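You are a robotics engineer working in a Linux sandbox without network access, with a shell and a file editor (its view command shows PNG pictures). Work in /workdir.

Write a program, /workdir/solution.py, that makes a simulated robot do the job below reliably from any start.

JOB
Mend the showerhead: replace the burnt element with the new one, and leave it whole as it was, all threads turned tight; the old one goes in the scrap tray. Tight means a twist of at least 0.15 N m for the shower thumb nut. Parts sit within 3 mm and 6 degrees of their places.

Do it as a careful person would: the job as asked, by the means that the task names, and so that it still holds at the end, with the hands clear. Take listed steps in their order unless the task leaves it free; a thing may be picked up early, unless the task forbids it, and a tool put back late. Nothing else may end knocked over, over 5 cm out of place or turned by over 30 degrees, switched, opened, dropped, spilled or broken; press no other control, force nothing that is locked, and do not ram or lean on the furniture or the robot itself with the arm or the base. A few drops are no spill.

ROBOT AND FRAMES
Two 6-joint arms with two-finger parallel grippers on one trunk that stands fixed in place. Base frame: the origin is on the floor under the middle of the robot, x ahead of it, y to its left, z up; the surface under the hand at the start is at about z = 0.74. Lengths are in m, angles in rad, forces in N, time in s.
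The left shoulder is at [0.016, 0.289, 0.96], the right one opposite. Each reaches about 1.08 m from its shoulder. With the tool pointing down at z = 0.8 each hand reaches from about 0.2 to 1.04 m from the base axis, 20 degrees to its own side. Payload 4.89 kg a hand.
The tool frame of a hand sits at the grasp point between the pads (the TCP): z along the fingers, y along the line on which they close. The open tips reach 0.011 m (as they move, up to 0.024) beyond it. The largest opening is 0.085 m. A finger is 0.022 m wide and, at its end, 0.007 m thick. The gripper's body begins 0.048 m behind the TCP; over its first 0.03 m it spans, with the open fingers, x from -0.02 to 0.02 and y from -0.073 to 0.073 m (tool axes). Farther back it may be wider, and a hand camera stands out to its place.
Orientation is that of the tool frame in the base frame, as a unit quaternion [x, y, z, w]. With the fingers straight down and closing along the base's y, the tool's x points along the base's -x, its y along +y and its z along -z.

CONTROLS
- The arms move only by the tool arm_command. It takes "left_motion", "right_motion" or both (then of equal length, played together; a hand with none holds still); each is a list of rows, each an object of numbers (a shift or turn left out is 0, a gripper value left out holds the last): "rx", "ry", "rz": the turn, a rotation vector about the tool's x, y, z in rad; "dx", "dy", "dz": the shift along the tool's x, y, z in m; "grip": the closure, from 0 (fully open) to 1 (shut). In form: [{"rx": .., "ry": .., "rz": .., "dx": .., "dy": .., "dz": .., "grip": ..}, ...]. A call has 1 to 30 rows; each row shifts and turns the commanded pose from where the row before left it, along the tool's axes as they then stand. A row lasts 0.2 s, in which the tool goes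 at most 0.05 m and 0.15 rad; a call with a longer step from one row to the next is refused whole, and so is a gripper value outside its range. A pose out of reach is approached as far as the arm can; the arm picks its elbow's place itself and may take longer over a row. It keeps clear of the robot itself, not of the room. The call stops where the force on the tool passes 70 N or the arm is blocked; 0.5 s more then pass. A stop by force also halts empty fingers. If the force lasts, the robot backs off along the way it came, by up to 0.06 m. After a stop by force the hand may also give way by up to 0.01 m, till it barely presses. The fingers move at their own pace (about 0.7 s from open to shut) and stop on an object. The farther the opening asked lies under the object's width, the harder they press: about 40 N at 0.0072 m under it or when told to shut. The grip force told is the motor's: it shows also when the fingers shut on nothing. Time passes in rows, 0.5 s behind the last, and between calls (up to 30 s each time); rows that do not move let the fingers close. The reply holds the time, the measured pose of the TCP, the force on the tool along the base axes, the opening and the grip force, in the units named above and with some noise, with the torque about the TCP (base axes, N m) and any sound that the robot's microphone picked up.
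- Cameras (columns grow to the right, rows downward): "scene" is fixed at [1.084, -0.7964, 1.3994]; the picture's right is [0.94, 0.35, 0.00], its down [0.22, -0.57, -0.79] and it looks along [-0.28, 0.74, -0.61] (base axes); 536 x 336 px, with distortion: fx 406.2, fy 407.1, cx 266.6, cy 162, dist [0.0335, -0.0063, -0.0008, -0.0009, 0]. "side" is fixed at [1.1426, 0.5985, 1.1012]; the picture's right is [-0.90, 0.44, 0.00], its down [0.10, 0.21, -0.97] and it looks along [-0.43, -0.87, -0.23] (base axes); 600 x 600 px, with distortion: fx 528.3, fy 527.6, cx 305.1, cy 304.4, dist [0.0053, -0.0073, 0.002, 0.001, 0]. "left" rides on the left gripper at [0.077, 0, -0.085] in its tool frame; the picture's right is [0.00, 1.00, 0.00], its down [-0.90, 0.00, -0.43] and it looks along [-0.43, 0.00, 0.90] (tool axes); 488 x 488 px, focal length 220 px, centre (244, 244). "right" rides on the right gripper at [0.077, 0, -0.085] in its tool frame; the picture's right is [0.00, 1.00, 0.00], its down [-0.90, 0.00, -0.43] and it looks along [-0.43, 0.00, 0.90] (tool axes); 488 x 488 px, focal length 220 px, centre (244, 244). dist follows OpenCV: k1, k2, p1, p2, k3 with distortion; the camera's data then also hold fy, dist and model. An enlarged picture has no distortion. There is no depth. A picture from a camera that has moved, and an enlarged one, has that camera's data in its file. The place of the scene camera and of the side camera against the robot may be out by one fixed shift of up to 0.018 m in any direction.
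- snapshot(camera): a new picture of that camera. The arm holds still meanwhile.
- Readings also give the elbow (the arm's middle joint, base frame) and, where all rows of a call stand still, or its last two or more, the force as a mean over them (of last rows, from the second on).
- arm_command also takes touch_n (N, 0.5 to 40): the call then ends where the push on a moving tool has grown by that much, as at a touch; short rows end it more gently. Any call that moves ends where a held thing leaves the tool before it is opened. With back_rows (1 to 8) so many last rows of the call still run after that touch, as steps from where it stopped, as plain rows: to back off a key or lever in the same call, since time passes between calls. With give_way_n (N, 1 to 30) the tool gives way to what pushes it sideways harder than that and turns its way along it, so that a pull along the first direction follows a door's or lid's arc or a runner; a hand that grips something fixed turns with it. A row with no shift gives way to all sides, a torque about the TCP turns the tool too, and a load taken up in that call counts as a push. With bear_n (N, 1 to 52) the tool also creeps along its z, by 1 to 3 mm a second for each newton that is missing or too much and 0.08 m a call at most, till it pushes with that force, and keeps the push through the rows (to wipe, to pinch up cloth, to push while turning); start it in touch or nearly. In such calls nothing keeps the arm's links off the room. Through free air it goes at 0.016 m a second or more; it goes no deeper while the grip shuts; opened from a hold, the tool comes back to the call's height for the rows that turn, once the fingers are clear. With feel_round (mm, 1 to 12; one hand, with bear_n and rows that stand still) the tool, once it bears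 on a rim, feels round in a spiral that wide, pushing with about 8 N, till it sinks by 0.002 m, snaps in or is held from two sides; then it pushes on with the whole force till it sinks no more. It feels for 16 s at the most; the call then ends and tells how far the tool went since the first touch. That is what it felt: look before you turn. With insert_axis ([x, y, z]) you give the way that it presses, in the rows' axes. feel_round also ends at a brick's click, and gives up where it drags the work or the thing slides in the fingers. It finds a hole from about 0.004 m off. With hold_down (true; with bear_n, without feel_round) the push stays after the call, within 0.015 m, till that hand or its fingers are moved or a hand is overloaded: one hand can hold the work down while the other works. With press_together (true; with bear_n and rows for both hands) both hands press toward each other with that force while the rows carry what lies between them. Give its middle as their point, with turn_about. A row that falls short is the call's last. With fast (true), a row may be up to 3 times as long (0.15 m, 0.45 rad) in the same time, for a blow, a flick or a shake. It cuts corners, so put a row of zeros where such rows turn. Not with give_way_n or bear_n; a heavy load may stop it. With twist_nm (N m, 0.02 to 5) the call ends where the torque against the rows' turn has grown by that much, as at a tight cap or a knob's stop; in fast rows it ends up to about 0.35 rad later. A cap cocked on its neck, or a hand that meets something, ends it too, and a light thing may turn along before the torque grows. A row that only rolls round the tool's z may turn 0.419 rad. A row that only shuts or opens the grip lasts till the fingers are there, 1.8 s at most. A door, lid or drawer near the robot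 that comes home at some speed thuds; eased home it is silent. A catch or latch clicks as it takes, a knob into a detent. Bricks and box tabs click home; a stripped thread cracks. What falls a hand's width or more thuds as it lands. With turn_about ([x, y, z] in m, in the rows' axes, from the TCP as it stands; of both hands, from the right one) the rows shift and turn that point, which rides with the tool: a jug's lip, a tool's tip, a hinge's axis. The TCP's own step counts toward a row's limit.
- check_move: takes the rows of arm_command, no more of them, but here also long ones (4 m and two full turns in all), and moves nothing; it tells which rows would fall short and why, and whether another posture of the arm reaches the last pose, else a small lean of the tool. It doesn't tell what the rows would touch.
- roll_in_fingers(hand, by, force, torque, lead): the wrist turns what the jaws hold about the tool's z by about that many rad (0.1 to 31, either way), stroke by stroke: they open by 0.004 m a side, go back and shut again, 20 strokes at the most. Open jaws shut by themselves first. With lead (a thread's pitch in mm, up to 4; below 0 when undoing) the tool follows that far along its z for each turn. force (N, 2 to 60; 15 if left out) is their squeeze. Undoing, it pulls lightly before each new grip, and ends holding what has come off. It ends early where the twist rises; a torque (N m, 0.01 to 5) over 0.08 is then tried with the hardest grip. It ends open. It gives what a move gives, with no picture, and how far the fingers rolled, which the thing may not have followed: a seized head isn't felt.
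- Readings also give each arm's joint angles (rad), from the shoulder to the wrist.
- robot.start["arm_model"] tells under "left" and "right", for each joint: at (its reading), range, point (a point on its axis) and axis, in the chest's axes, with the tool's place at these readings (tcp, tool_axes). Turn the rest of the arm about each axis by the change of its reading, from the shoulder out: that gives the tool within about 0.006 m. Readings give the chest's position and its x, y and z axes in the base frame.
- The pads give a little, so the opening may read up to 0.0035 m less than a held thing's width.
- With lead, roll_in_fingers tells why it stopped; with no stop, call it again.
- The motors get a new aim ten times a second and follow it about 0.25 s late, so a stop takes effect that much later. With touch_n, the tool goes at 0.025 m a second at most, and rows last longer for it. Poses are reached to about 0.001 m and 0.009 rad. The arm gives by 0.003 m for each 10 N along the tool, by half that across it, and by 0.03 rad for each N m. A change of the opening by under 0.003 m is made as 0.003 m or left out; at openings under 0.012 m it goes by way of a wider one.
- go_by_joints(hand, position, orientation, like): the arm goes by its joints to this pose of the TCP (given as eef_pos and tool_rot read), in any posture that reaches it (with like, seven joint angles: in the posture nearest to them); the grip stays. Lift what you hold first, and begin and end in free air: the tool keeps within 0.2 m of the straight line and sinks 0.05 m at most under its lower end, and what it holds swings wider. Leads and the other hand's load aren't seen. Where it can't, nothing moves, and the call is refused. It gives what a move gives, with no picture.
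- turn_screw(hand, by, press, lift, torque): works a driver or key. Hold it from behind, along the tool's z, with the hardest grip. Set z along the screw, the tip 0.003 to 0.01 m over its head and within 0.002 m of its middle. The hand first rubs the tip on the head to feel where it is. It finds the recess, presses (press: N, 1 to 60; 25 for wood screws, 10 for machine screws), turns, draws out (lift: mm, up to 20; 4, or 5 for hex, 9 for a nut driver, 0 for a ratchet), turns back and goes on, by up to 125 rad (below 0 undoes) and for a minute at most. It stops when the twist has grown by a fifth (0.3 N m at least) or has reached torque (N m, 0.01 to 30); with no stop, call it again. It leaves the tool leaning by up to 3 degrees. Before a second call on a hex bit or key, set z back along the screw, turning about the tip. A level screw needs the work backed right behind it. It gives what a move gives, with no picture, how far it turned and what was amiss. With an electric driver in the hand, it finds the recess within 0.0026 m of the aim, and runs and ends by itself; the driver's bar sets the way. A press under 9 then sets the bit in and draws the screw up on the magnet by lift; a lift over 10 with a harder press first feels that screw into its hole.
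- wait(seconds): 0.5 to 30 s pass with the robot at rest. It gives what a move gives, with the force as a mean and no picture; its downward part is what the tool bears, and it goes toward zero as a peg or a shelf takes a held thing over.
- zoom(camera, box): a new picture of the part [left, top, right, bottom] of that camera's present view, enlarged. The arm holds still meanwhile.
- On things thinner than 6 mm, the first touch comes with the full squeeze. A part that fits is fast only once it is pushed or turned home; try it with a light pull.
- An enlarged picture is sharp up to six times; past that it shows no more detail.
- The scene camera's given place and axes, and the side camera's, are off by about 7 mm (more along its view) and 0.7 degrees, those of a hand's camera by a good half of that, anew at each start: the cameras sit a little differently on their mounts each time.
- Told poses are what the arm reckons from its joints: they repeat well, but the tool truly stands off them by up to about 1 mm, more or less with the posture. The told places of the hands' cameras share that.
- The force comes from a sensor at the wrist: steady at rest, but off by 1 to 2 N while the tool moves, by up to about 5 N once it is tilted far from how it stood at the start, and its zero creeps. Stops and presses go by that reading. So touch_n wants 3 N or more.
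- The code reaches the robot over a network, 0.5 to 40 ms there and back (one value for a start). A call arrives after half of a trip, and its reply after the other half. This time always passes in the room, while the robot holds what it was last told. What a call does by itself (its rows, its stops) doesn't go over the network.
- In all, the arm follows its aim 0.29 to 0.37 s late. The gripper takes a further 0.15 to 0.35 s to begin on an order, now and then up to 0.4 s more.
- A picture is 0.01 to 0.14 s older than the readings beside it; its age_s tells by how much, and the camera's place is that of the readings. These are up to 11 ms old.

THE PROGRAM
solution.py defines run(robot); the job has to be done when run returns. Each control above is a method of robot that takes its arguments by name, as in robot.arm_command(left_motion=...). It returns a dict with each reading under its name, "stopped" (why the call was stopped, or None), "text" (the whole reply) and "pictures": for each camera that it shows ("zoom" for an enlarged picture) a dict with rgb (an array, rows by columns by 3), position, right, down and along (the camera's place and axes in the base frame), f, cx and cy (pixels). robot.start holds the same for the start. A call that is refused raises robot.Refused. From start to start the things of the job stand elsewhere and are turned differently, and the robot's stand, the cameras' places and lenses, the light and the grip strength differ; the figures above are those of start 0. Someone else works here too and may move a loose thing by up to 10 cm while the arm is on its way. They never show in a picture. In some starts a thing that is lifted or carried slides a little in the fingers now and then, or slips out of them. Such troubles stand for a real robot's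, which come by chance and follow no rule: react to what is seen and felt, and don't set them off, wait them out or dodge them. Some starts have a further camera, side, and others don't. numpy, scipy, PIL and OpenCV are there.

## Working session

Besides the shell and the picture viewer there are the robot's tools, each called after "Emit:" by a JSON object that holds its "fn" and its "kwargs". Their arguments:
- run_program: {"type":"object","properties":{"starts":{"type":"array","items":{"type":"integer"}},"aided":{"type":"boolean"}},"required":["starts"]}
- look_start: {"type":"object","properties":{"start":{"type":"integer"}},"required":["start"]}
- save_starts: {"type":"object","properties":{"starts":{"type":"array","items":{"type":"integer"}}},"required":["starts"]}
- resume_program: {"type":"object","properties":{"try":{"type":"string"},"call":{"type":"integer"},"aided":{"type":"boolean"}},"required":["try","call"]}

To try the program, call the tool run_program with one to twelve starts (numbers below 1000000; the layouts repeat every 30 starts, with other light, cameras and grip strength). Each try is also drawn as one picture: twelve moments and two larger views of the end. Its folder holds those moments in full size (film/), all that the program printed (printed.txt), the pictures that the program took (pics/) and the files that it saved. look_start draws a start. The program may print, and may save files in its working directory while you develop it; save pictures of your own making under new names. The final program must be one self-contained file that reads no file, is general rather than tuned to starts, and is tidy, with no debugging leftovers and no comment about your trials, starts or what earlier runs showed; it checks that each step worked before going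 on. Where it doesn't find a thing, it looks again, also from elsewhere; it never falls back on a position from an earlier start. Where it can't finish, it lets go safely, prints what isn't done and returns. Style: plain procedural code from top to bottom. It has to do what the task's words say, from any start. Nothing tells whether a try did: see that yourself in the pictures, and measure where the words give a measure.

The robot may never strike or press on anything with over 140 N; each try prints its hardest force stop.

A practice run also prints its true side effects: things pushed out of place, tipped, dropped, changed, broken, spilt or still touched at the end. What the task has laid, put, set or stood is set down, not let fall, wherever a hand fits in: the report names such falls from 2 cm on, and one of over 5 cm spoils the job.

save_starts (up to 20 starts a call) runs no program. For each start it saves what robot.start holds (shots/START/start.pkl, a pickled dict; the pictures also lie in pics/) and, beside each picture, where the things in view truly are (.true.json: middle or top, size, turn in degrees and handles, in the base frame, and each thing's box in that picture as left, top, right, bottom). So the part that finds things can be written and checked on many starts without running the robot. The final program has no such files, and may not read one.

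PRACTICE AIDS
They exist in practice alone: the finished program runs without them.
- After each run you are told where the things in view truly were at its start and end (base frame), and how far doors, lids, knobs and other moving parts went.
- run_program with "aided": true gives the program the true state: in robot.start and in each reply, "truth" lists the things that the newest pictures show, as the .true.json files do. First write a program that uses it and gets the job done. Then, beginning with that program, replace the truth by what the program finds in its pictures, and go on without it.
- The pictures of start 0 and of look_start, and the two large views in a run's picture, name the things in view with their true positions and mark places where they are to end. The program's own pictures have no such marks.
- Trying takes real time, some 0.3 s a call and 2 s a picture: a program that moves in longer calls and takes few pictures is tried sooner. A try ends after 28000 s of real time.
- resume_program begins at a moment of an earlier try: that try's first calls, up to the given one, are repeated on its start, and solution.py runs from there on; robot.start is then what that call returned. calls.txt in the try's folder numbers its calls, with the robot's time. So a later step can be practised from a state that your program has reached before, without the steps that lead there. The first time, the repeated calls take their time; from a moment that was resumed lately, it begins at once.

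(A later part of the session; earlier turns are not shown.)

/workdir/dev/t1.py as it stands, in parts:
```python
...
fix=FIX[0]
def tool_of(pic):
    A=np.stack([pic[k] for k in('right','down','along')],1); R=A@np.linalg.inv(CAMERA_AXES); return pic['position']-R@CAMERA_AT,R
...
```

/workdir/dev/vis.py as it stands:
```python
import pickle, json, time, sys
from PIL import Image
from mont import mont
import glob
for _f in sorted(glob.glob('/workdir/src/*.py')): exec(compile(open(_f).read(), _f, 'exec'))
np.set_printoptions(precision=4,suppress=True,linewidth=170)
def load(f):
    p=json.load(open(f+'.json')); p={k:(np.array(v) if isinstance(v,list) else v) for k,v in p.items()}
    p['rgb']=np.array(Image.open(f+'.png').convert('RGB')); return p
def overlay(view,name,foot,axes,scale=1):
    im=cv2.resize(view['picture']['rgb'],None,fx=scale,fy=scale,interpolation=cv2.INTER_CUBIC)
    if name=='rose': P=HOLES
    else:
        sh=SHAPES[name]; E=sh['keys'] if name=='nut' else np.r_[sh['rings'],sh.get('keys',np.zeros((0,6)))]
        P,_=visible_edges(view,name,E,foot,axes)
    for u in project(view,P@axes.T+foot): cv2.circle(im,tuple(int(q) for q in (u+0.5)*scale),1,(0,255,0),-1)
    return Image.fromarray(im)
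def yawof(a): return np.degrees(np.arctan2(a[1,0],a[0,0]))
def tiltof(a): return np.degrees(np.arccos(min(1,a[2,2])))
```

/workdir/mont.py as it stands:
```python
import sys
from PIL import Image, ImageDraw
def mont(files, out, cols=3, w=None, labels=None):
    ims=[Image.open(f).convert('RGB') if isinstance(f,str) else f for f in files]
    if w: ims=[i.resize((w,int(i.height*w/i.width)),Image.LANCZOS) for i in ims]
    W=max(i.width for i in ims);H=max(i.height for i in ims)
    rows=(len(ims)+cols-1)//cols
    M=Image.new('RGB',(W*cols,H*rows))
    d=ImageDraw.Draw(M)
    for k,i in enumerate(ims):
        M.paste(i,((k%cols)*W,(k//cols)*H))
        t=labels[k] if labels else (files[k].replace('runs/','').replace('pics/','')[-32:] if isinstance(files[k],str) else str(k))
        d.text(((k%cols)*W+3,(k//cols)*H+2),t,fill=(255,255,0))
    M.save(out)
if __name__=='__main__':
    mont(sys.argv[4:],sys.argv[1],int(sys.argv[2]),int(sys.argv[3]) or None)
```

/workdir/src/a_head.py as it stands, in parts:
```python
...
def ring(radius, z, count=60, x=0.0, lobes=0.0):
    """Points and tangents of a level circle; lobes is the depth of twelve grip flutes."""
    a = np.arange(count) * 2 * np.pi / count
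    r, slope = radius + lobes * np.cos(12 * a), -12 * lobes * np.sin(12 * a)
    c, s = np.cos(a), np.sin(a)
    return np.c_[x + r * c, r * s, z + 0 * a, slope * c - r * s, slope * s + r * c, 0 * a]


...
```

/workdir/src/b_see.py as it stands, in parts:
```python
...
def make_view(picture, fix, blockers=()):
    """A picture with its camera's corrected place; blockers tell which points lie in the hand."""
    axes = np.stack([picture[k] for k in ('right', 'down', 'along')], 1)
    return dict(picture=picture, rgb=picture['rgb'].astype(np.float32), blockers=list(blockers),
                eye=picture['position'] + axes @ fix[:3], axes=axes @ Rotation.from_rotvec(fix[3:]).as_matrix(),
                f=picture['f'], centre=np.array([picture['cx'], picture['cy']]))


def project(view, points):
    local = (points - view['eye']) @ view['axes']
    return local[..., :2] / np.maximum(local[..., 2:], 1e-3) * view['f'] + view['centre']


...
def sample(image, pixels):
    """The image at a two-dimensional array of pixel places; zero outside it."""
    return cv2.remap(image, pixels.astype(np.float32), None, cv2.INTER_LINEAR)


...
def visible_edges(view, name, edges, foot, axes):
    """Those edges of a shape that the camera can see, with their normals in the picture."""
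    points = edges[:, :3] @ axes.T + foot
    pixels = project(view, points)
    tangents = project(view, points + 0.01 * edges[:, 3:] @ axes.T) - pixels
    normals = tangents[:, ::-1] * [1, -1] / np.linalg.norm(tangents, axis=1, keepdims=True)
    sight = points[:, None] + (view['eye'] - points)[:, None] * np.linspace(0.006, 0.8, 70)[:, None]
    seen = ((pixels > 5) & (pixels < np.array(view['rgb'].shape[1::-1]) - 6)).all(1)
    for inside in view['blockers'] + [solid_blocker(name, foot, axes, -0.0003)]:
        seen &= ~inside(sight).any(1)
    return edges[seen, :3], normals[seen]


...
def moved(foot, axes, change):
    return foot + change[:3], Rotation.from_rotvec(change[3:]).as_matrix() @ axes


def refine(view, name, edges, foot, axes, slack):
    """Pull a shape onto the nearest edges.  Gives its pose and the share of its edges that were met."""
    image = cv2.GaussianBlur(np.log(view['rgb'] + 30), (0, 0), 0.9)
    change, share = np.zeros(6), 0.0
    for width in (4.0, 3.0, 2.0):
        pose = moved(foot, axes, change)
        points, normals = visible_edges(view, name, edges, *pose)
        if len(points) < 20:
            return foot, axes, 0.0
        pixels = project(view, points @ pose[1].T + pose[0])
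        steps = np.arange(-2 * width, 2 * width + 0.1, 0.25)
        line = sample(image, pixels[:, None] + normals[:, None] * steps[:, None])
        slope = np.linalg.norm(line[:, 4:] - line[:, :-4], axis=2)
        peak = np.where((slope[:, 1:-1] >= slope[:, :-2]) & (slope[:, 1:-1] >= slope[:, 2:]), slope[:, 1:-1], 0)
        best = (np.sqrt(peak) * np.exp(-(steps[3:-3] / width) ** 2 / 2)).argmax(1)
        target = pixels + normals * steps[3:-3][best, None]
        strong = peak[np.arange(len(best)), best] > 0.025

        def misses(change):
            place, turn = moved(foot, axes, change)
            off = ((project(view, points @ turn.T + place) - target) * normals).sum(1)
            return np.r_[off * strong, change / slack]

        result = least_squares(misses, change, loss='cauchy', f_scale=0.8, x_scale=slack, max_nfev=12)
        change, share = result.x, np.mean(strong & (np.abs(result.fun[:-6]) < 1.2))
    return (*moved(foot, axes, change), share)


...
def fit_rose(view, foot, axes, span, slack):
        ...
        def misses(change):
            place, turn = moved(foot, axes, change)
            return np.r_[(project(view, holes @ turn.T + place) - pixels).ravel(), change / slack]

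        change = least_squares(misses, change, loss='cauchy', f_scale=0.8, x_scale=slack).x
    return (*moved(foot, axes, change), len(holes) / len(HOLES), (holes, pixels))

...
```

```bash
cd /workdir && ls runs/010_start4 && cat runs/010_start4/printed.txt | cut -c1-220 | head -70; cat runs/010_start4/calls.txt | cut -c1-200 | head -30
```

```text
calls.txt
film
film.png
pics
printed.txt
solution.py
[10.7] grip 1.00   r 0.7527 -0.1488 0.878 yaw -149.5 F 1.0 -1.3 0.6 Mz -0.02 gap 0.0296 ff 43.8
[11.8] cmd   r 0.7527 -0.1488 0.878 yaw -149.5 F -0.7 -1.9 8.2 Mz -0.02 gap 0.0296 ff 44.0
[12.7] cmd   r 0.7527 -0.1488 0.878 yaw -147.5 F -1.9 -1.2 8.3 Mz -0.09 gap 0.0296 ff 43.8
[13.7] cmd   r 0.7527 -0.1488 0.878 yaw -145.1 F -1.1 -0.9 8.6 Mz -0.06 gap 0.0296 ff 43.1
[14.6] cmd   r 0.7527 -0.1488 0.878 yaw -143.0 F -1.3 -1.0 8.5 Mz -0.05 gap 0.0296 ff 44.2
[15.4] cmd   r 0.7528 -0.1487 0.8781 yaw -140.5 F -1.5 -0.9 8.5 Mz -0.06 gap 0.0296 ff 43.9
[16.4] cmd   r 0.7528 -0.1487 0.8781 yaw -138.3 F -1.6 -0.6 8.2 Mz -0.04 gap 0.0296 ff 43.5
[20.1] cmd   r 0.7526 -0.1488 0.8789 yaw 171.2 F -1.3 -1.1 8.1 Mz -0.02 gap 0.0296 ff 44.2
[29.4] cmd   r 0.753 -0.1486 0.8801 yaw 171.3 F -1.3 -0.8 8.2 Mz -0.03 gap 0.0296 ff 43.9
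[38.4] cmd   r 0.753 -0.1486 0.8816 yaw 171.2 F -2.0 -0.5 8.0 Mz -0.01 gap 0.0293 ff 43.8
[47.4] cmd   r 0.7531 -0.1488 0.8828 yaw 170.9 F -2.8 -0.3 8.2 Mz -0.01 gap 0.0296 ff 43.7
[56.2] cmd   r 0.7535 -0.1485 0.8843 yaw 170.9 F -1.6 -0.1 7.8 Mz -0.02 gap 0.0299 ff 44.2
[65.4] cmd   r 0.7527 -0.1483 0.8854 yaw 170.9 F -1.5 -0.1 5.8 Mz -0.01 gap 0.0296 ff 43.9
[74.6] cmd   r 0.7522 -0.1483 0.8863 yaw 171.1 F -0.4 1.1 5.7 Mz -0.01 gap 0.0296 ff 44.1
    T showerhead body [0.731, -0.119, 0.802] [0.19, 0.116, 0.109] yaw 127.0 tilt 0 [0.748, 0.856]
    T shower thumb nut [0.753, -0.149, 0.864] [0.03, 0.03, 0.016] yaw -147.0 tilt 0 [0.856, 0.872]
[75.7] cmd   r 0.7526 -0.1484 0.8892 yaw 171.2 F -0.4 0.4 -0.7 Mz 0.0 gap 0.0296 ff 43.7
[77.0] cmd   r 0.7526 -0.1484 0.9045 yaw 171.2 F 0.1 0.4 -0.7 Mz 0.01 gap 0.0296 ff 43.4
    T showerhead body [0.731, -0.119, 0.802] [0.19, 0.116, 0.109] yaw 127.0 tilt 0 [0.748, 0.856]
    T shower thumb nut [0.753, -0.149, 0.882] [0.03, 0.03, 0.016] yaw -147.0 tilt 0 [0.874, 0.89]
[78.6] cmd   r 0.7525 -0.148 0.8864 yaw 171.2 F -0.3 1.6 1.7 Mz -0.01 gap 0.0296 ff 43.8
[83.0] cmd   r 0.7526 -0.1491 0.8853 yaw -149.7 F -2.0 -0.4 4.2 Mz 0.01 gap 0.0296 ff 43.9
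[92.2] cmd   r 0.7526 -0.1494 0.8853 yaw -149.1 F -2.2 -3.2 5.9 Mz 0.03 gap 0.0296 ff 43.5
[101.2] cmd   r 0.7528 -0.1493 0.8838 yaw -149.1 F 1.3 -1.5 5.1 Mz 0.0 gap 0.0299 ff 44.2
[110.3] cmd   r 0.7526 -0.1492 0.8825 yaw -149.4 F -2.6 -2.4 5.8 Mz 0.01 gap 0.0296 ff 44.1
[120.1] cmd   r 0.753 -0.1496 0.8811 yaw -149.3 F -0.2 -2.8 5.6 Mz 0.02 gap 0.0293 ff 43.8
[128.9] cmd stopped in row 10 (rig  r 0.7538 -0.1496 0.8797 yaw -9.9 F 1.4 0.5 0.7 Mz 0.0 gap 0.0296 ff 44.4
    T showerhead body [0.726, -0.124, 0.802] [0.19, 0.116, 0.109] yaw 137.0 tilt 0 [0.748, 0.857]
    T shower thumb nut [0.753, -0.149, 0.859] [0.03, 0.03, 0.016] yaw -133.0 tilt 0 [0.851, 0.867]
[130.2] cmd   r 0.7538 -0.1494 0.8797 yaw -8.0 F -2.2 -0.6 9.8 Mz -0.04 gap 0.0296 ff 43.5
[131.1] cmd   r 0.754 -0.1493 0.8796 yaw -9.3 F -2.0 -0.8 11.0 Mz 0.33 gap 0.0299 ff 43.5
[132.0] cmd   r 0.7543 -0.1493 0.8795 yaw -11.6 F -1.5 -0.6 9.2 Mz 0.36 gap 0.0299 ff 44.2
    T showerhead body [0.726, -0.124, 0.802] [0.19, 0.116, 0.109] yaw 138.0 tilt 0 [0.748, 0.857]
    T shower thumb nut [0.753, -0.149, 0.859] [0.03, 0.03, 0.016] yaw -132.0 tilt 0 [0.851, 0.867]
1 3.1 s arm_command
2 8.5 s arm_command
3 9.4 s arm_command
4 10.7 s arm_command
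5 11.8 s arm_command
6 12.7 s arm_command
7 13.7 s arm_command
8 14.6 s arm_command
9 15.4 s arm_command
10 16.4 s arm_command
11 20.1 s arm_command
12 25.8 s arm_command
13 29.4 s arm_command
14 34.9 s arm_command
15 38.4 s arm_command
16 43.9 s arm_command
17 47.4 s arm_command
18 52.7 s arm_command
19 56.2 s arm_command
20 61.9 s arm_command
21 65.4 s arm_command
22 71.1 s arm_command
23 74.6 s arm_command
24 74.6 s snapshot
25 75.7 s arm_command
26 77.0 s arm_command
27 77.1 s snapshot
28 78.6 s arm_command
29 83.0 s arm_command
30 88.3 s arm_command
```

```bash
cd /workdir && cat runs/009_start0/printed.txt | cut -c1-260 | tail -48; python3 - <<'E'
import pickle
s=pickle.load(open('shots/3/start.pkl','rb'))
print(s.keys()); print(s['text'][:1500])
print({k:v for k,v in s['pictures']['right'].items() if k!='rgb'})
E
```

```text
r 0.8655 -0.1342 0.8925 yaw 149.7 F -0.3 0.1 0.2 Mz 0.02 gap 0.0 ff 30.2
[379.1] cmd   r 0.8656 -0.1343 0.892 yaw 149.7 F -0.4 0.2 2.9 Mz 0.01 gap 0.0 ff 29.6
[382.8] cmd   r 0.866 -0.1335 0.8926 yaw -148.6 F -0.2 0.8 6.4 Mz 0.01 gap 0.0 ff 30.2
   M [0.07, -0.07, 0.01]
    T showerhead body [0.859, -0.111, 0.802] [0.19, 0.116, 0.109] yaw 125.0 tilt 0 [0.748, 0.856]
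    T shower thumb nut [0.751, -0.2, 0.756] [0.03, 0.03, 0.016] yaw -18.0 tilt 0 [0.748, 0.764]
[388.4] cmd   r 0.8659 -0.1343 0.8932 yaw 149.9 F -1.3 -0.2 6.2 Mz -0.01 gap 0.0 ff 29.3
[391.6] cmd   r 0.8652 -0.1338 0.8931 yaw -148.2 F -2.5 1.5 8.5 Mz 0.01 gap 0.0 ff 29.5
   M [0.05, 0.02, 0.01]
[397.4] cmd   r 0.8661 -0.1337 0.8932 yaw 149.7 F -1.8 -0.2 8.4 Mz -0.01 gap 0.0 ff 30.4
[399.1] cmd stopped in row 3 (righ  r 0.8657 -0.1346 0.8932 yaw 86.0 F 0.0 -0.6 0.3 Mz -0.01 gap 0.0 ff 31.7
   M [0.08, -0.01, -0.01]
    T showerhead body [0.859, -0.111, 0.802] [0.19, 0.116, 0.109] yaw 125.0 tilt 0 [0.748, 0.856]
    T shower thumb nut [0.751, -0.2, 0.756] [0.03, 0.03, 0.016] yaw -18.0 tilt 0 [0.748, 0.764]
[400.3] cmd   r 0.8658 -0.1345 0.8928 yaw 86.0 F -1.3 -0.6 9.9 Mz 0.0 gap 0.0 ff 31.8
[401.1] cmd   r 0.8657 -0.1345 0.8928 yaw 83.7 F -1.7 -0.8 10.8 Mz 0.02 gap 0.0 ff 32.4
[401.9] cmd   r 0.8657 -0.1345 0.8927 yaw 81.4 F -2.0 -0.4 11.2 Mz 0.01 gap 0.0 ff 31.7
[402.7] cmd   r 0.8657 -0.1344 0.8928 yaw 79.1 F -1.6 -0.4 10.7 Mz 0.0 gap 0.0 ff 31.8
[403.5] cmd   r 0.8656 -0.1342 0.8928 yaw 77.1 F -1.4 -0.3 10.6 Mz 0.02 gap 0.0 ff 29.9
[404.3] cmd   r 0.8655 -0.1341 0.8928 yaw 74.5 F -1.1 -0.1 10.8 Mz 0.01 gap 0.0 ff 29.2
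[405.1] cmd   r 0.8656 -0.1343 0.8928 yaw 72.5 F -2.3 1.4 10.5 Mz 0.0 gap 0.0 ff 30.2
[406.1] cmd   r 0.8655 -0.1341 0.8927 yaw 70.0 F -2.1 1.0 10.5 Mz 0.01 gap 0.0 ff 30.1
[406.9] cmd   r 0.8653 -0.1342 0.8928 yaw 67.8 F -2.4 1.4 11.0 Mz 0.01 gap 0.0 ff 29.5
[407.7] cmd   r 0.8653 -0.1342 0.8928 yaw 65.7 F -3.1 1.0 10.6 Mz 0.0 gap 0.0 ff 29.5
[408.7] cmd   r 0.8655 -0.1339 0.8928 yaw 63.1 F -2.8 1.5 10.6 Mz 0.02 gap 0.0 ff 30.2
    T showerhead body [0.86, -0.111, 0.802] [0.19, 0.116, 0.109] yaw 125.0 tilt 0 [0.748, 0.856]
    T shower thumb nut [0.751, -0.2, 0.756] [0.03, 0.03, 0.016] yaw -18.0 tilt 0 [0.748, 0.764]
[409.9] cmd   r 0.866 -0.1346 0.8936 yaw 62.9 F -1.6 0.9 1.4 Mz 0.0 gap 0.0 ff 32.0
[411.3] grip 0.40   r 0.8657 -0.1348 0.8924 yaw 62.9 F 0.2 -0.2 -0.2 Mz 0.0 gap 0.0512 ff 0.1
[412.5] cmd   r 0.8657 -0.1348 0.9524 yaw 62.9 F 0.0 0.2 -0.4 Mz 0.0 gap 0.0512 ff 0.1
    T showerhead body [0.86, -0.111, 0.802] [0.19, 0.116, 0.109] yaw 125.0 tilt 0 [0.748, 0.856]
    T shower thumb nut [0.751, -0.2, 0.756] [0.03, 0.03, 0.016] yaw -18.0 tilt 0 [0.748, 0.764]
dict_keys(['stopped', 'text', 'time_s', 'left_eef_pos', 'left_tool_rot', 'left_contact_force', 'left_moment', 'left_finger_gap', 'left_finger_force', 'left_joint angles', 'left_elbow', 'right_eef_pos', 'right_tool_rot', 'right_contact_force', 'right_moment', 'right_finger_gap', 'right_finger_force', 'right_joint angles', 'right_elbow', 'chest position', 'chest axes', 'pictures', 'arm_model'])
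time_s: 0.0
left_eef_pos: [0.5295, 0.1829, 1.0482]
left_tool_rot: [-0.001, 1.0, 0.0, -0.001]
left_contact_force: [0.0, 0.0, 0.0]
left_moment: [0.0, 0.0, 0.0]
left_finger_gap: 0.085
left_finger_force: 0.0
left_joint angles: [0.209, 0.066, 0.0, 1.745, 1.81, 1.571, 0.211]
left_elbow: [0.086, 0.4069, 1.3839]
right_eef_pos: [0.5332, -0.2679, 1.0569]
right_tool_rot: [0.0, 1.0, 0.0, 0.0]
right_contact_force: [0.0, 0.0, 0.0]
right_moment: [0.0, 0.0, 0.0]
right_finger_gap: 0.085
right_finger_force: 0.1
right_joint angles: [0.038, -0.009, 0.0, 1.801, 1.792, 1.571, 0.038]
right_elbow: [0.0561, -0.4131, 1.385]
chest position: [0.0003, -0.0001, 0.9601]
chest axes: [[1.0, 0.0, 0.0], [0.0, 1.0, 0.0], [0.0, 0.0, 1.0]]
{'position': array([ 0.4572, -0.268 ,  1.1416]), 'right': array([ 2.4e-03,  1.0e+00, -1.0e-04]), 'down': array([ 0.9019, -0.0022,  0.4319]), 'along': array([ 0.4319, -0.0012, -0.9019]), 'f': 220.4, 'cx': 244.0, 'cy': 244.0, 'age_s': 0.036}
```

```bash
cd /workdir && sed -n '/^def run/,$p' runs/010_start4/solution.py; cat runs/010_start0/printed.txt | cut -c1-200 | tail -22; grep -h "stopped in" -r runs/*/printed.txt | cut -c1-250 | sort -u | head -8
```

```text
def run(robot):
    note(robot.start)
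    h = 'right'
    c = np.array(TRUE['shower thumb nut']['centre']); c[2]=0
    move(robot, h, [c[0], c[1], 1.05], down(0), grip=gap2grip(0.04), show=None)
    q = S['right_joint angles'][0]
    lo, hi = q-2.8, q+2.8
    z = 0.877
    move(robot, h, c+[0,0,0.92], down(lo), show=None)
    move(robot, h, c+[0,0,z], show=None)
    grip(robot, h, 1.0)
    cmd(robot, h, [{'dz':0.002}]*2)
    for k in range(5): cmd(robot, h, [{'rz':-0.04}])
    cmd(robot, h, [{'rz':-0.4,'dz':-0.4/6.283*0.001}]*13+[{'rz':-0.2}])
    for k in range(6):
        cmd(robot, h, [{'dz':-0.004},{'grip':gap2grip(0.038)}]+[{'rz':0.4}]*14+[{'grip':1.0},{'dz':0.004}], show=None) if 0 else None
        note(robot.arm_command(right_motion=[{'dz':-0.004},{'grip':gap2grip(0.038)}]+[{'rz':0.4}]*14+[{'grip':1.0},{'dz':0.004}]))
        cmd(robot, h, [{'rz':-0.4,'dz':-0.4/6.283*0.001}]*14)
    tt(robot, 'body', 'nut')
    cmd(robot, h, [{'dz':-0.004},{'dz':-0.002}])
    cmd(robot, h, [{'dz':-0.005}]*3)
    tt(robot, 'body', 'nut')
    cmd(robot, h, [{'dz':0.005}]*3+[{'dz':0.004}])
    for k in range(8):
        r = cmd(robot, h, [{'rz':0.4,'dz':0.4/6.283*0.001}]*14, twist_nm=0.1)
        if r['stopped']: break
        note(robot.arm_command(right_motion=[{'dz':-0.002},{'grip':gap2grip(0.038)}]+[{'rz':-0.4}]*14+[{'grip':1.0},{'dz':0.002}]))
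    tt(robot, 'body', 'nut')
    cmd(robot, h, [{'dz':0.002}]*3)
    for k in range(12):
        r = cmd(robot, h, [{'rz':0.04}])
        if abs(S['right_moment'][2]) > 0.33: break
    tt(robot, 'body', 'nut')
[61.4] cmd   r 0.8692 -0.1325 0.8852 yaw 171.1 F -1.3 -0.8 5.3 Mz -0.02 gap 0.0301 ff 39.7
[70.2] cmd   r 0.8692 -0.1326 0.8863 yaw 170.9 F -1.4 -0.8 5.1 Mz -0.02 gap 0.0291 ff 40.2
    T showerhead body [0.859, -0.097, 0.802] [0.19, 0.116, 0.109] yaw 105.0 tilt 0 [0.748, 0.857]
    T shower thumb nut [0.869, -0.132, 0.864] [0.03, 0.03, 0.016] yaw -170.0 tilt 0 [0.856, 0.872]
[71.3] cmd   r 0.869 -0.1326 0.8893 yaw 170.9 F -0.1 0.3 -0.7 Mz -0.01 gap 0.0291 ff 39.5
[72.5] cmd   r 0.869 -0.1325 0.9039 yaw 170.9 F -0.1 0.0 -0.6 Mz -0.01 gap 0.0291 ff 39.7
    T showerhead body [0.859, -0.097, 0.802] [0.19, 0.116, 0.109] yaw 105.0 tilt 0 [0.748, 0.856]
    T shower thumb nut [0.869, -0.132, 0.882] [0.03, 0.03, 0.016] yaw -170.0 tilt 0 [0.873, 0.89]
[73.9] cmd   r 0.8689 -0.1329 0.8865 yaw 171.1 F -1.2 -1.0 3.0 Mz 0.03 gap 0.0291 ff 39.7
[77.3] cmd   r 0.8688 -0.1334 0.8853 yaw -150.3 F -1.3 -2.8 3.5 Mz 0.02 gap 0.0291 ff 40.0
[86.3] cmd   r 0.8686 -0.1336 0.8854 yaw -149.9 F -0.5 -0.6 5.2 Mz 0.03 gap 0.0301 ff 39.9
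[94.9] cmd   r 0.8691 -0.1332 0.8831 yaw -149.9 F 0.1 -0.4 4.6 Mz 0.03 gap 0.0295 ff 39.5
[104.1] cmd   r 0.8691 -0.1336 0.8822 yaw -149.7 F -0.9 -0.6 5.8 Mz 0.03 gap 0.0301 ff 40.2
[112.9] cmd   r 0.8689 -0.1334 0.8813 yaw -149.9 F -0.1 -2.7 5.8 Mz 0.01 gap 0.0295 ff 39.4
[120.4] cmd stopped in row 10 (rig  r 0.8697 -0.1337 0.8792 yaw -5.6 F -1.0 -1.1 1.5 Mz -0.13 gap 0.0301 ff 39.8
    T showerhead body [0.854, -0.099, 0.802] [0.19, 0.116, 0.109] yaw 113.0 tilt 0 [0.748, 0.857]
    T shower thumb nut [0.869, -0.133, 0.859] [0.03, 0.03, 0.016] yaw -154.0 tilt 0 [0.851, 0.867]
[121.7] cmd   r 0.8698 -0.1337 0.8792 yaw -5.3 F -1.8 -0.8 8.3 Mz 0.0 gap 0.0301 ff 40.0
[122.5] cmd   r 0.8701 -0.1334 0.8792 yaw -7.2 F -1.5 -0.4 8.1 Mz 0.32 gap 0.0301 ff 39.6
[123.3] cmd   r 0.8703 -0.133 0.879 yaw -9.4 F -0.1 0.0 7.7 Mz 0.36 gap 0.0295 ff 39.7
    T showerhead body [0.856, -0.098, 0.802] [0.19, 0.116, 0.109] yaw 111.0 tilt 0 [0.748, 0.856]
    T shower thumb nut [0.869, -0.132, 0.859] [0.03, 0.03, 0.016] yaw -157.0 tilt 0 [0.851, 0.867]
[120.4] cmd stopped in row 10 (rig  r 0.8697 -0.1337 0.8792 yaw -5.6 F -1.0 -1.1 1.5 Mz -0.13 gap 0.0301 ff 39.8
[128.9] cmd stopped in row 10 (rig  r 0.7538 -0.1496 0.8797 yaw -9.9 F 1.4 0.5 0.7 Mz 0.0 gap 0.0296 ff 44.4
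[202.7] move stop=stopped in row 6 (right hand): the force on the tool changed by as much as was asked; the commanded pose now lies on the row's line, as far along as the tool got pics=[] ["stopped in row 6 (right hand): the force on the tool changed
[225.1] move stop=stopped in row 8 (right hand): the force on the tool changed by as much as was asked; the commanded pose now lies on the row's line, as far along as the tool got pics=[] ["stopped in row 8 (right hand): the force on the tool changed
[246.1] move stop=stopped in row 8 (right hand): the force on the tool changed by as much as was asked; the commanded pose now lies on the row's line, as far along as the tool got pics=[] ["stopped in row 8 (right hand): the force on the tool changed
[256.7] move stopped in row 5 (righ  r 0.7202 -0.1099 0.7713 yaw -0.0 F -0.1 -0.3 0.6 Mz 0.02 gap 0.0443 ff 39.5
[272.8] move stopped in row 4 (righ  r 0.7202 -0.3503 0.7961 yaw -0.0 F -0.2 0.2 0.9 Mz 0.01 gap 0.0564 ff 39.0
[290.2] move stopped in row 5 (righ  r 0.7601 0.0002 0.7878 yaw -0.0 F -0.1 0.0 0.1 Mz 0.02 gap 0.0217 ff 39.5
```

```bash
cd /workdir && cat > dev/t4.py <<'E'
from vis import *
FIX=pickle.load(open('dev/fix.pkl','rb')); fix=FIX[0]
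# radial profiles of the body rim in its own level, seen from near overhead
for f in ('008_start0/pics/133_zoom','006_start0/pics/078_zoom','007_start0/pics/109_zoom'):
    v=make_view(load('runs/'+f),fix); print(f,v['eye'])
    foot=np.array([0.866,-0.1335,0.748])
    p,a,q=refine(v,'body',np.r_[ring(0.0576,0.0395,120),ring(0.002,0.1087,24)],foot,np.eye(3),np.array([.02,.02,1e-5,1e-5,1e-5,1e-5]))
    print(p,q)
    for ang in range(0,360,45):
        r=np.arange(0.048,0.062,0.0001); P=p+np.c_[r*np.cos(np.radians(ang)),r*np.sin(np.radians(ang)),0*r+0.040]
        g=sample(cv2.GaussianBlur(np.log(v['rgb']+30),(0,0),0.8),project(v,P)[None])[0]
        s=np.linalg.norm(g[4:]-g[:-4],axis=1); pk=[(round(r[i+2]*1e3,1),round(float(s[i]),2)) for i in range(1,len(s)-1) if s[i]>=s[i-1] and s[i]>s[i+1] and s[i]>0.04]
        print('  ',ang,pk)
E
python3 dev/t4.py
```

```text
008_start0/pics/133_zoom [ 0.7865 -0.1342  0.9725]
[ 0.8668 -0.1335  0.748 ] 0.4027777777777778
   0 [(np.float64(50.7), 0.32), (np.float64(53.5), 0.28), (np.float64(57.7), 0.56)]
   45 [(np.float64(49.0), 0.04), (np.float64(53.7), 0.13), (np.float64(53.9), 0.13), (np.float64(57.4), 0.61)]
   90 [(np.float64(49.7), 0.12), (np.float64(50.7), 0.14), (np.float64(51.9), 0.05), (np.float64(53.4), 0.15), (np.float64(57.6), 0.87), (np.float64(59.2), 0.04)]
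   135 [(np.float64(53.7), 0.24), (np.float64(58.3), 1.59), (np.float64(60.4), 0.04), (np.float64(61.6), 0.04)]
   180 [(np.float64(54.4), 0.38), (np.float64(58.5), 0.32), (np.float64(59.4), 0.26), (np.float64(60.3), 0.49)]
   225 [(np.float64(54.7), 0.24), (np.float64(59.1), 1.03)]
   270 [(np.float64(49.4), 0.09), (np.float64(49.8), 0.09), (np.float64(51.9), 0.19), (np.float64(54.7), 0.13), (np.float64(58.9), 0.8)]
   315 [(np.float64(48.8), 0.18), (np.float64(54.6), 0.16), (np.float64(58.4), 0.62)]
006_start0/pics/078_zoom [ 0.7862 -0.1341  0.9931]
[ 0.867  -0.1334  0.748 ] 0.4375
   0 [(np.float64(53.6), 0.36), (np.float64(53.8), 0.36), (np.float64(54.0), 0.35), (np.float64(57.7), 0.48), (np.float64(57.9), 0.49)]
   45 [(np.float64(48.3), 0.07), (np.float64(48.5), 0.07), (np.float64(52.2), 0.05), (np.float64(52.4), 0.05), (np.float64(53.7), 0.23), (np.float64(57.4), 0.53)]
   90 [(np.float64(49.4), 0.1), (np.float64(50.7), 0.05), (np.float64(51.8), 0.05), (np.float64(53.7), 0.24), (np.float64(57.6), 0.83), (np.float64(61.3), 0.04)]
   135 [(np.float64(53.7), 0.13), (np.float64(54.3), 0.16), (np.float64(58.4), 1.35), (np.float64(59.4), 0.06)]
   180 [(np.float64(51.5), 0.06), (np.float64(54.6), 0.45), (np.float64(58.0), 0.07), (np.float64(58.8), 0.31), (np.float64(60.6), 0.31)]
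   225 [(np.float64(55.1), 0.2), (np.float64(59.4), 0.82)]
   270 [(np.float64(50.0), 0.1), (np.float64(50.3), 0.1), (np.float64(51.8), 0.05), (np.float64(55.3), 0.28), (np.float64(59.2), 0.69), (np.float64(59.4), 0.7)]
   315 [(np.float64(49.4), 0.13), (np.float64(54.4), 0.23), (np.float64(58.6), 0.51)]
007_start0/pics/109_zoom [ 0.7859 -0.1345  0.963 ]
[ 0.8667 -0.1333  0.748 ] 0.38028169014084506
   0 [(np.float64(49.1), 0.77), (np.float64(56.3), 0.22), (np.float64(57.8), 0.58), (np.float64(58.0), 0.56)]
   45 [(np.float64(53.2), 0.19), (np.float64(57.4), 0.6)]
   90 [(np.float64(49.1), 0.1), (np.float64(53.3), 0.17), (np.float64(53.9), 0.18), (np.float64(57.4), 0.81), (np.float64(59.2), 7.99)]
   135 [(np.float64(53.7), 0.2), (np.float64(58.1), 1.55), (np.float64(60.1), 0.05), (np.float64(61.0), 0.06)]
   180 [(np.float64(54.5), 0.34), (np.float64(58.6), 0.3), (np.float64(59.3), 8.54)]
   225 [(np.float64(53.9), 0.05), (np.float64(55.0), 0.22), (np.float64(59.4), 1.09)]
   270 [(np.float64(48.3), 0.05), (np.float64(49.7), 0.1), (np.float64(51.0), 0.12), (np.float64(52.2), 0.16), (np.float64(55.6), 0.23), (np.float64(59.3), 0.85)]
   315 [(np.float64(48.8), 0.18), (np.float64(55.2), 0.17), (np.float64(58.7), 0.63)]
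```

```bash
cd /workdir && cat > src/a_head.py <<'E'
"""Mend the showerhead: take it apart, swap the element, build it up again, scrap the old one.

From the bottom, the rod in the body carries: element, heating chamber, water spreader, spray
rose, sealing washer and thumb nut.  The right hand does the repair; it presses on the nut while
turning it, which keeps the body from turning along.  The left hand takes the burnt element to
the scrap tray if that is too far for the right one.  Lengths are in m and angles in rad.
"""
import cv2
import numpy as np
from scipy.optimize import least_squares
from scipy.spatial.transform import Rotation


class Trouble(Exception):
    """A step went wrong; it may be tried again."""


# ---------------------------------------------------------------- the kit and the robot

def ring(radius, z, count=60, x=0.0, lobes=0.0):
    """Points and tangents of a level circle; lobes is the depth of twelve grip flutes."""
    a = np.arange(count) * 2 * np.pi / count
    r, slope = radius + lobes * np.cos(12 * a), -12 * lobes * np.sin(12 * a)
    c, s = np.cos(a), np.sin(a)
    tangents = np.c_[slope * c - r * s, slope * s + r * c, 0 * a]
    return np.c_[x + r * c, r * s, z + 0 * a, tangents / np.linalg.norm(tangents, axis=1, keepdims=True)]


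def rectangle(half_x, half_y, z):
    """Points and tangents of a level rectangle."""
    rows = []
    for side in (-1, 1):
        rows += [(x, side * half_y, z, 1, 0, 0) for x in np.arange(0.0006 - half_x, half_x, 0.0008)]
        rows += [(side * half_x, y, z, 0, 1, 0) for y in np.arange(0.0006 - half_y, half_y, 0.0008)]
    return np.array(rows)


# A shape stands on its origin, its foot.  seat: the height of that over the board when fitted.
# width: its size between the pads.  tips: how far over its foot the finger tips take it.
# rings: edges that look the same however it is turned.  keys: edges that repeat every `period`.
# solid: cylinders (radius, bottom, top) that hide what is behind them.
ELEMENT = dict(
    radius=0.023, height=0.033, seat=0.030, width=0.023, tips=0.016, period=np.pi,
    rings=np.r_[ring(0.009, 0.033), ring(0.0040, 0.033, 30)],
    keys=np.r_[rectangle(0.022, 0.0075, 0.005), ring(0.0034, 0.005, 24, 0.017), ring(0.0034, 0.005, 24, -0.017)],
    solid=[(0.012, 0.005, 0.029), (0.009, 0.029, 0.033)])
SHAPES = {
    'new element': ELEMENT,
    'burnt element': ELEMENT,
    'chamber': dict(
        radius=0.0285, height=0.040, seat=0.030, width=0.057, tips=0.024,
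        rings=np.r_[ring(0.0281, 0.040, 90), ring(0.0285, 0.0, 90), ring(0.004, 0.040, 30)],
        solid=[(0.0285, 0.0, 0.040)]),
    'spreader': dict(
        radius=0.024, height=0.008, seat=0.070, width=0.047, tips=0.0015,
        rings=np.r_[ring(0.024, 0.008, 90), ring(0.024, 0.0, 90), ring(0.0041, 0.008, 30)],
        solid=[(0.024, 0.0, 0.008)]),
    'rose': dict(
        radius=0.058, height=0.064, seat=0.034, width=0.028, tips=0.0535,
        solid=[(0.058, 0.0, 0.012), (0.052, 0.012, 0.03), (0.048, 0.03, 0.051), (0.014, 0.051, 0.064)]),
    'washer': dict(
        radius=0.0115, height=0.005, seat=0.098, width=0.023, tips=0.001,
        rings=np.r_[ring(0.0115, 0.005), ring(0.0115, 0.0), ring(0.0042, 0.005, 30)],
        solid=[(0.0115, 0.0, 0.005)]),
    'nut': dict(
        radius=0.015, height=0.016, seat=0.103, width=0.030, tips=0.002, period=np.pi / 6,
        rings=np.r_[ring(0.0134, 0.016), ring(0.0143, 0.0)],
        keys=np.r_[ring(0.0134, 0.016, 144, lobes=0.0006), ring(0.0143, 0.0, 144, lobes=0.0006)],
        solid=[(0.0137, 0.0, 0.016)]),
    'body': dict(
        radius=0.058, height=0.1087, seat=0.0, period=np.pi,
        rings=np.r_[ring(0.0582, 0.040, 120), ring(0.0542, 0.040, 120), ring(0.002, 0.1087, 24)],
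        keys=np.r_[ring(0.0018, 0.041, 16, 0.017), ring(0.0018, 0.041, 16, -0.017)],
        solid=[]),
}
COVERS = ['chamber', 'spreader', 'rose', 'washer', 'nut']          # what sits over the element
HOLE_RINGS = ((0.021, 16), (0.028, 24), (0.035, 24), (0.042, 32))  # the rose's spray holes
HOLES = np.concatenate([ring(r, 0.051, n)[:, :3] for r, n in HOLE_RINGS])
TRAY_SIZE, TRAY_FLOOR, TRAY_RIM = (0.09, 0.11), 0.004, 0.022
THREAD, LEAD = 0.005, 0.001 / (2 * np.pi)     # the length of the nut's thread, and its advance per rad
TIGHT = 0.24                                  # N m, with a margin over the 0.15 that is asked
BOARD_LEVEL = 0.748                           # roughly; it is measured by touch

BASES = {'left': np.array([0.06, 0.42]), 'right': np.array([0.06, -0.42])}
RESTS = {'left': [0.5, 0.45, 1.12, 0.0, 0.0], 'right': [0.5, -0.45, 1.12, 0.0, 0.0]}
REACH = 0.88                                  # from an arm's base, with the tool pointing down
SIDEWAYS = -np.pi / 2                         # the working yaw; it keeps the camera off the leaflet
UP = np.array([0.0, 0.0, 1.0])

# How far a fit may stray from its first guess: three shifts and three turns.
STANDING = np.array([0.02, 0.02, 1e-5, 1e-5, 1e-5, 0.3])
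IN_HAND = np.array([0.005, 0.005, 0.003, 0.1, 0.1, 0.3])
LOOSELY = np.array([0.02, 0.02, 0.004, 0.02, 0.02, 0.3])


def spin(yaw):
    return Rotation.from_euler('z', yaw).as_matrix()


def yaw_of(axes):
    return np.arctan2(axes[1, 0], axes[0, 0])


def wrapped(angle, period):
    return (angle + period / 2) % period - period / 2


def span_from(hand, place):
    return np.linalg.norm(place[..., :2] - BASES[hand], axis=-1)


def tip_reach(gap):
    """How far the finger tips stand beyond the TCP at this opening."""
    return np.sqrt(0.057 ** 2 - (gap / 2 - 0.005) ** 2) - 0.0325
E
python3 - <<'E'
import re
s=open('/workdir/src/b_see.py').read()
s=s.replace("project(view, points + 0.01 * edges[:, 3:] @ axes.T)","project(view, points + 0.0002 * edges[:, 3:] @ axes.T)")
s=s.replace('''def refine(view''','''def robust(misses):
    """Misses in pixels, with the large ones softened, weighted like a dozen independent ones."""
    return np.sign(misses) * np.sqrt(np.log1p((misses / 0.8) ** 2) * 12 / max(len(misses), 12))


def refine(view''')
s=s.replace('''        def misses(change):
            place, turn = moved(foot, axes, change)
            off = ((project(view, points @ turn.T + place) - target) * normals).sum(1)
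            return np.r_[off * strong, change / slack]

        result = least_squares(misses, change, loss='cauchy', f_scale=0.8, x_scale=slack, max_nfev=12)
        change, share = result.x, np.mean(strong & (np.abs(result.fun[:-6]) < 1.2))
''','''        def misses(change):
            place, turn = moved(foot, axes, change)
            return ((project(view, points @ turn.T + place) - target) * normals).sum(1)

        change = least_squares(lambda x: np.r_[robust(misses(x)[strong]), x / slack], change,
                               x_scale=slack, max_nfev=12).x
        share = np.mean(strong & (np.abs(misses(change)) < 1.2))
''')
s=s.replace('''            return np.r_[(project(view, holes @ turn.T + place) - pixels).ravel(), change / slack]

        change = least_squares(misses, change, loss='cauchy', f_scale=0.8, x_scale=slack).x
''','''            return np.r_[3 * robust((project(view, holes @ turn.T + place) - pixels).ravel()), change / slack]

        change = least_squares(misses, change, x_scale=slack).x
''')
open('/workdir/src/b_see.py','w').write(s)
E
sed -i 's/^STAND=.*/STAND=STANDING; HELD=IN_HAND/; s/^def tool_of/CAMERA_AT = np.array([0.077, 0.0, -0.085]); CAMERA_AXES = np.array([[0.0, -0.902, -0.431], [1.0, 0.0, 0.0], [0.0, -0.431, 0.902]])\ndef tool_of/' dev/t1.py; python3 dev/t1.py
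```

```text
0 fix [-0.3171  1.5825 -7.9597 10.8052 -0.4911 -3.4412] rms 0.19 t 0.7 [84, 84, 82, 83]
    new [ 0.5083 -0.7851  0.0003] yaw err 0.8 tilt 0.0 q 0.69 t 0.4 
    new held [ 0.987  -0.0782  0.1761] yaw err 2.0 tilt 0.5 q 0.77 t 0.4 [  0.787    0.1218 -39.6239]
3 fix [ 1.001   1.395  -1.333   4.7857  1.6725  2.3383] rms 0.32 t 0.7 [83, 83, 81, 83]
    new [ 2.1213 -0.6263  0.0003] yaw err 0.7 tilt 0.0 q 0.61 t 0.4 
    new held [ 1.7842 -0.9738  0.5213] yaw err -0.1 tilt 0.6 q 0.75 t 0.4 [  1.8842  -0.5738 -39.4787]
7 fix [4.5751 2.6649 0.9572 9.4121 2.9708 1.087 ] rms 0.46 t 0.7 [83, 81, 83, 82]
    new [ 0.4688 -0.9746  0.0002] yaw err 1.6 tilt 0.0 q 0.72 t 0.4 
    new held [ 1.3029 -1.7563 -0.2642] yaw err 0.2 tilt 0.9 q 0.80 t 0.4 [  1.5029  -1.1563 -39.8642]
10 fix [-2.5172 -0.8261  2.9176 -5.2918 -5.863  -2.2959] rms 0.27 t 0.7 [82, 82, 81, 83]
    new [0.3886 0.3097 0.0002] yaw err 0.3 tilt 0.0 q 0.73 t 0.4 
    new held [0.199  0.1566 0.1883] yaw err -0.8 tilt 0.3 q 0.78 t 0.4 [  1.699    0.1566 -40.1117]
12 fix [-1.1087  0.8214 -7.7957  1.0349 -4.2011  0.6571] rms 0.25 t 0.7 [83, 84, 82, 82]
    new [ 2.0543 -0.3858  0.0001] yaw err 0.2 tilt 0.0 q 0.84 t 0.4 
    new held [ 2.2436 -0.8054  0.3213] yaw err -0.0 tilt 1.4 q 0.77 t 0.4 [  2.9436  -0.9054 -39.8787]
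14 fix [ 1.1144  0.9192 -6.1298 -2.0563 -6.6564  8.4092] rms 0.26 t 0.7 [84, 83, 82, 83]
    new [ 1.4549 -0.0121  0.0001] yaw err -0.3 tilt 0.0 q 0.77 t 0.4 
    new held [0.9923 0.4192 1.2596] yaw err -0.6 tilt 0.5 q 0.79 t 0.4 [  1.7923   1.1192 -39.6404]
washer [ 0.8671 -0.133   0.8803] yaw -8.6 tilt 1.5 q 0.99 t 0.1
washer [ 0.8671 -0.1338  0.846 ] yaw -9.2 tilt 0.0 q 0.69 t 0.1
spreader [ 0.867  -0.1342  0.818 ] yaw -0.0 tilt 0.0 q 0.86 t 0.1
body [ 0.8666 -0.1342  0.748 ] yaw -67.9 tilt 0.0 q 0.75 t 0.2
body [ 0.8665 -0.1342  0.748 ] yaw -67.2 tilt 0.0 q 0.81 t 0.2
burnt element [ 0.8666 -0.1341  0.778 ] yaw -67.9 tilt 0.0 q 0.70 t 0.4
nut [ 0.8682 -0.1338  0.851 ] yaw 0.2 tilt 0.0 q 0.52 t 0.2
nut [ 0.8686 -0.1338  0.851 ] yaw -0.4 tilt 0.0 q 0.62 t 0.2
```

```bash
cd /workdir && cat > dev/t5.py <<'E'
from vis import *
ims=[];lab=[]
CELL=0.002
GRID = np.stack(np.meshgrid(np.arange(0.5, 1.1, CELL), np.arange(-0.8, 0.5, CELL), indexing='ij'), -1)
pics=[pickle.load(open(f'runs/011_start{s}/log.pkl','rb'))[0]['pic'] for s in (0,3,7,10,12,14)]+[load('runs/007_start0/pics/100_right'),load('runs/007_start0/pics/108_right')]
for pic in pics:
    v=make_view(pic,np.zeros(6))
    px=project(v,np.dstack([GRID,np.full(GRID.shape[:2],0.748)]))
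    rgb=sample(cv2.GaussianBlur(v['rgb'],(0,0),0.7),px); seen=((px>1)&(px<[486,280])).all(2)
    sh=np.log(rgb+12); tint=sh-sh.mean(2,keepdims=True)
    wood=np.median(tint[seen&(tint[...,0]-tint[...,2]>0.3)],0); d=np.linalg.norm(tint-wood,axis=2)
    print(wood, np.percentile(d[seen&(d<0.2)],[50,90,97,99]))
    im=np.vstack([rgb.astype(np.uint8),cv2.applyColorMap(np.clip(d/0.4*255,0,255).astype(np.uint8),cv2.COLORMAP_JET)[...,::-1]*seen[...,None]])
    ims.append(Image.fromarray(im)); lab.append('')
mont(ims,'m2.png',3,0,lab)
E
python3 dev/t5.py
```

```text
[ 0.1918 -0.0061 -0.1861] [0.0218 0.059  0.1032 0.1726]
[ 0.2654 -0.0104 -0.2544] [0.023  0.0606 0.1011 0.1684]
[ 0.2699 -0.0154 -0.2559] [0.0276 0.0664 0.1071 0.1717]
[ 0.2505 -0.0146 -0.237 ] [0.0265 0.0687 0.1071 0.1627]
[ 0.2885 -0.0062 -0.2819] [0.0215 0.0567 0.0991 0.1591]
[ 0.3276 -0.0101 -0.3195] [0.0499 0.1056 0.1436 0.171 ]
[ 0.2037 -0.0041 -0.1989] [0.0313 0.0833 0.1072 0.1665]
[ 0.2046 -0.0028 -0.2008] [0.0404 0.0918 0.1293 0.1756]
```

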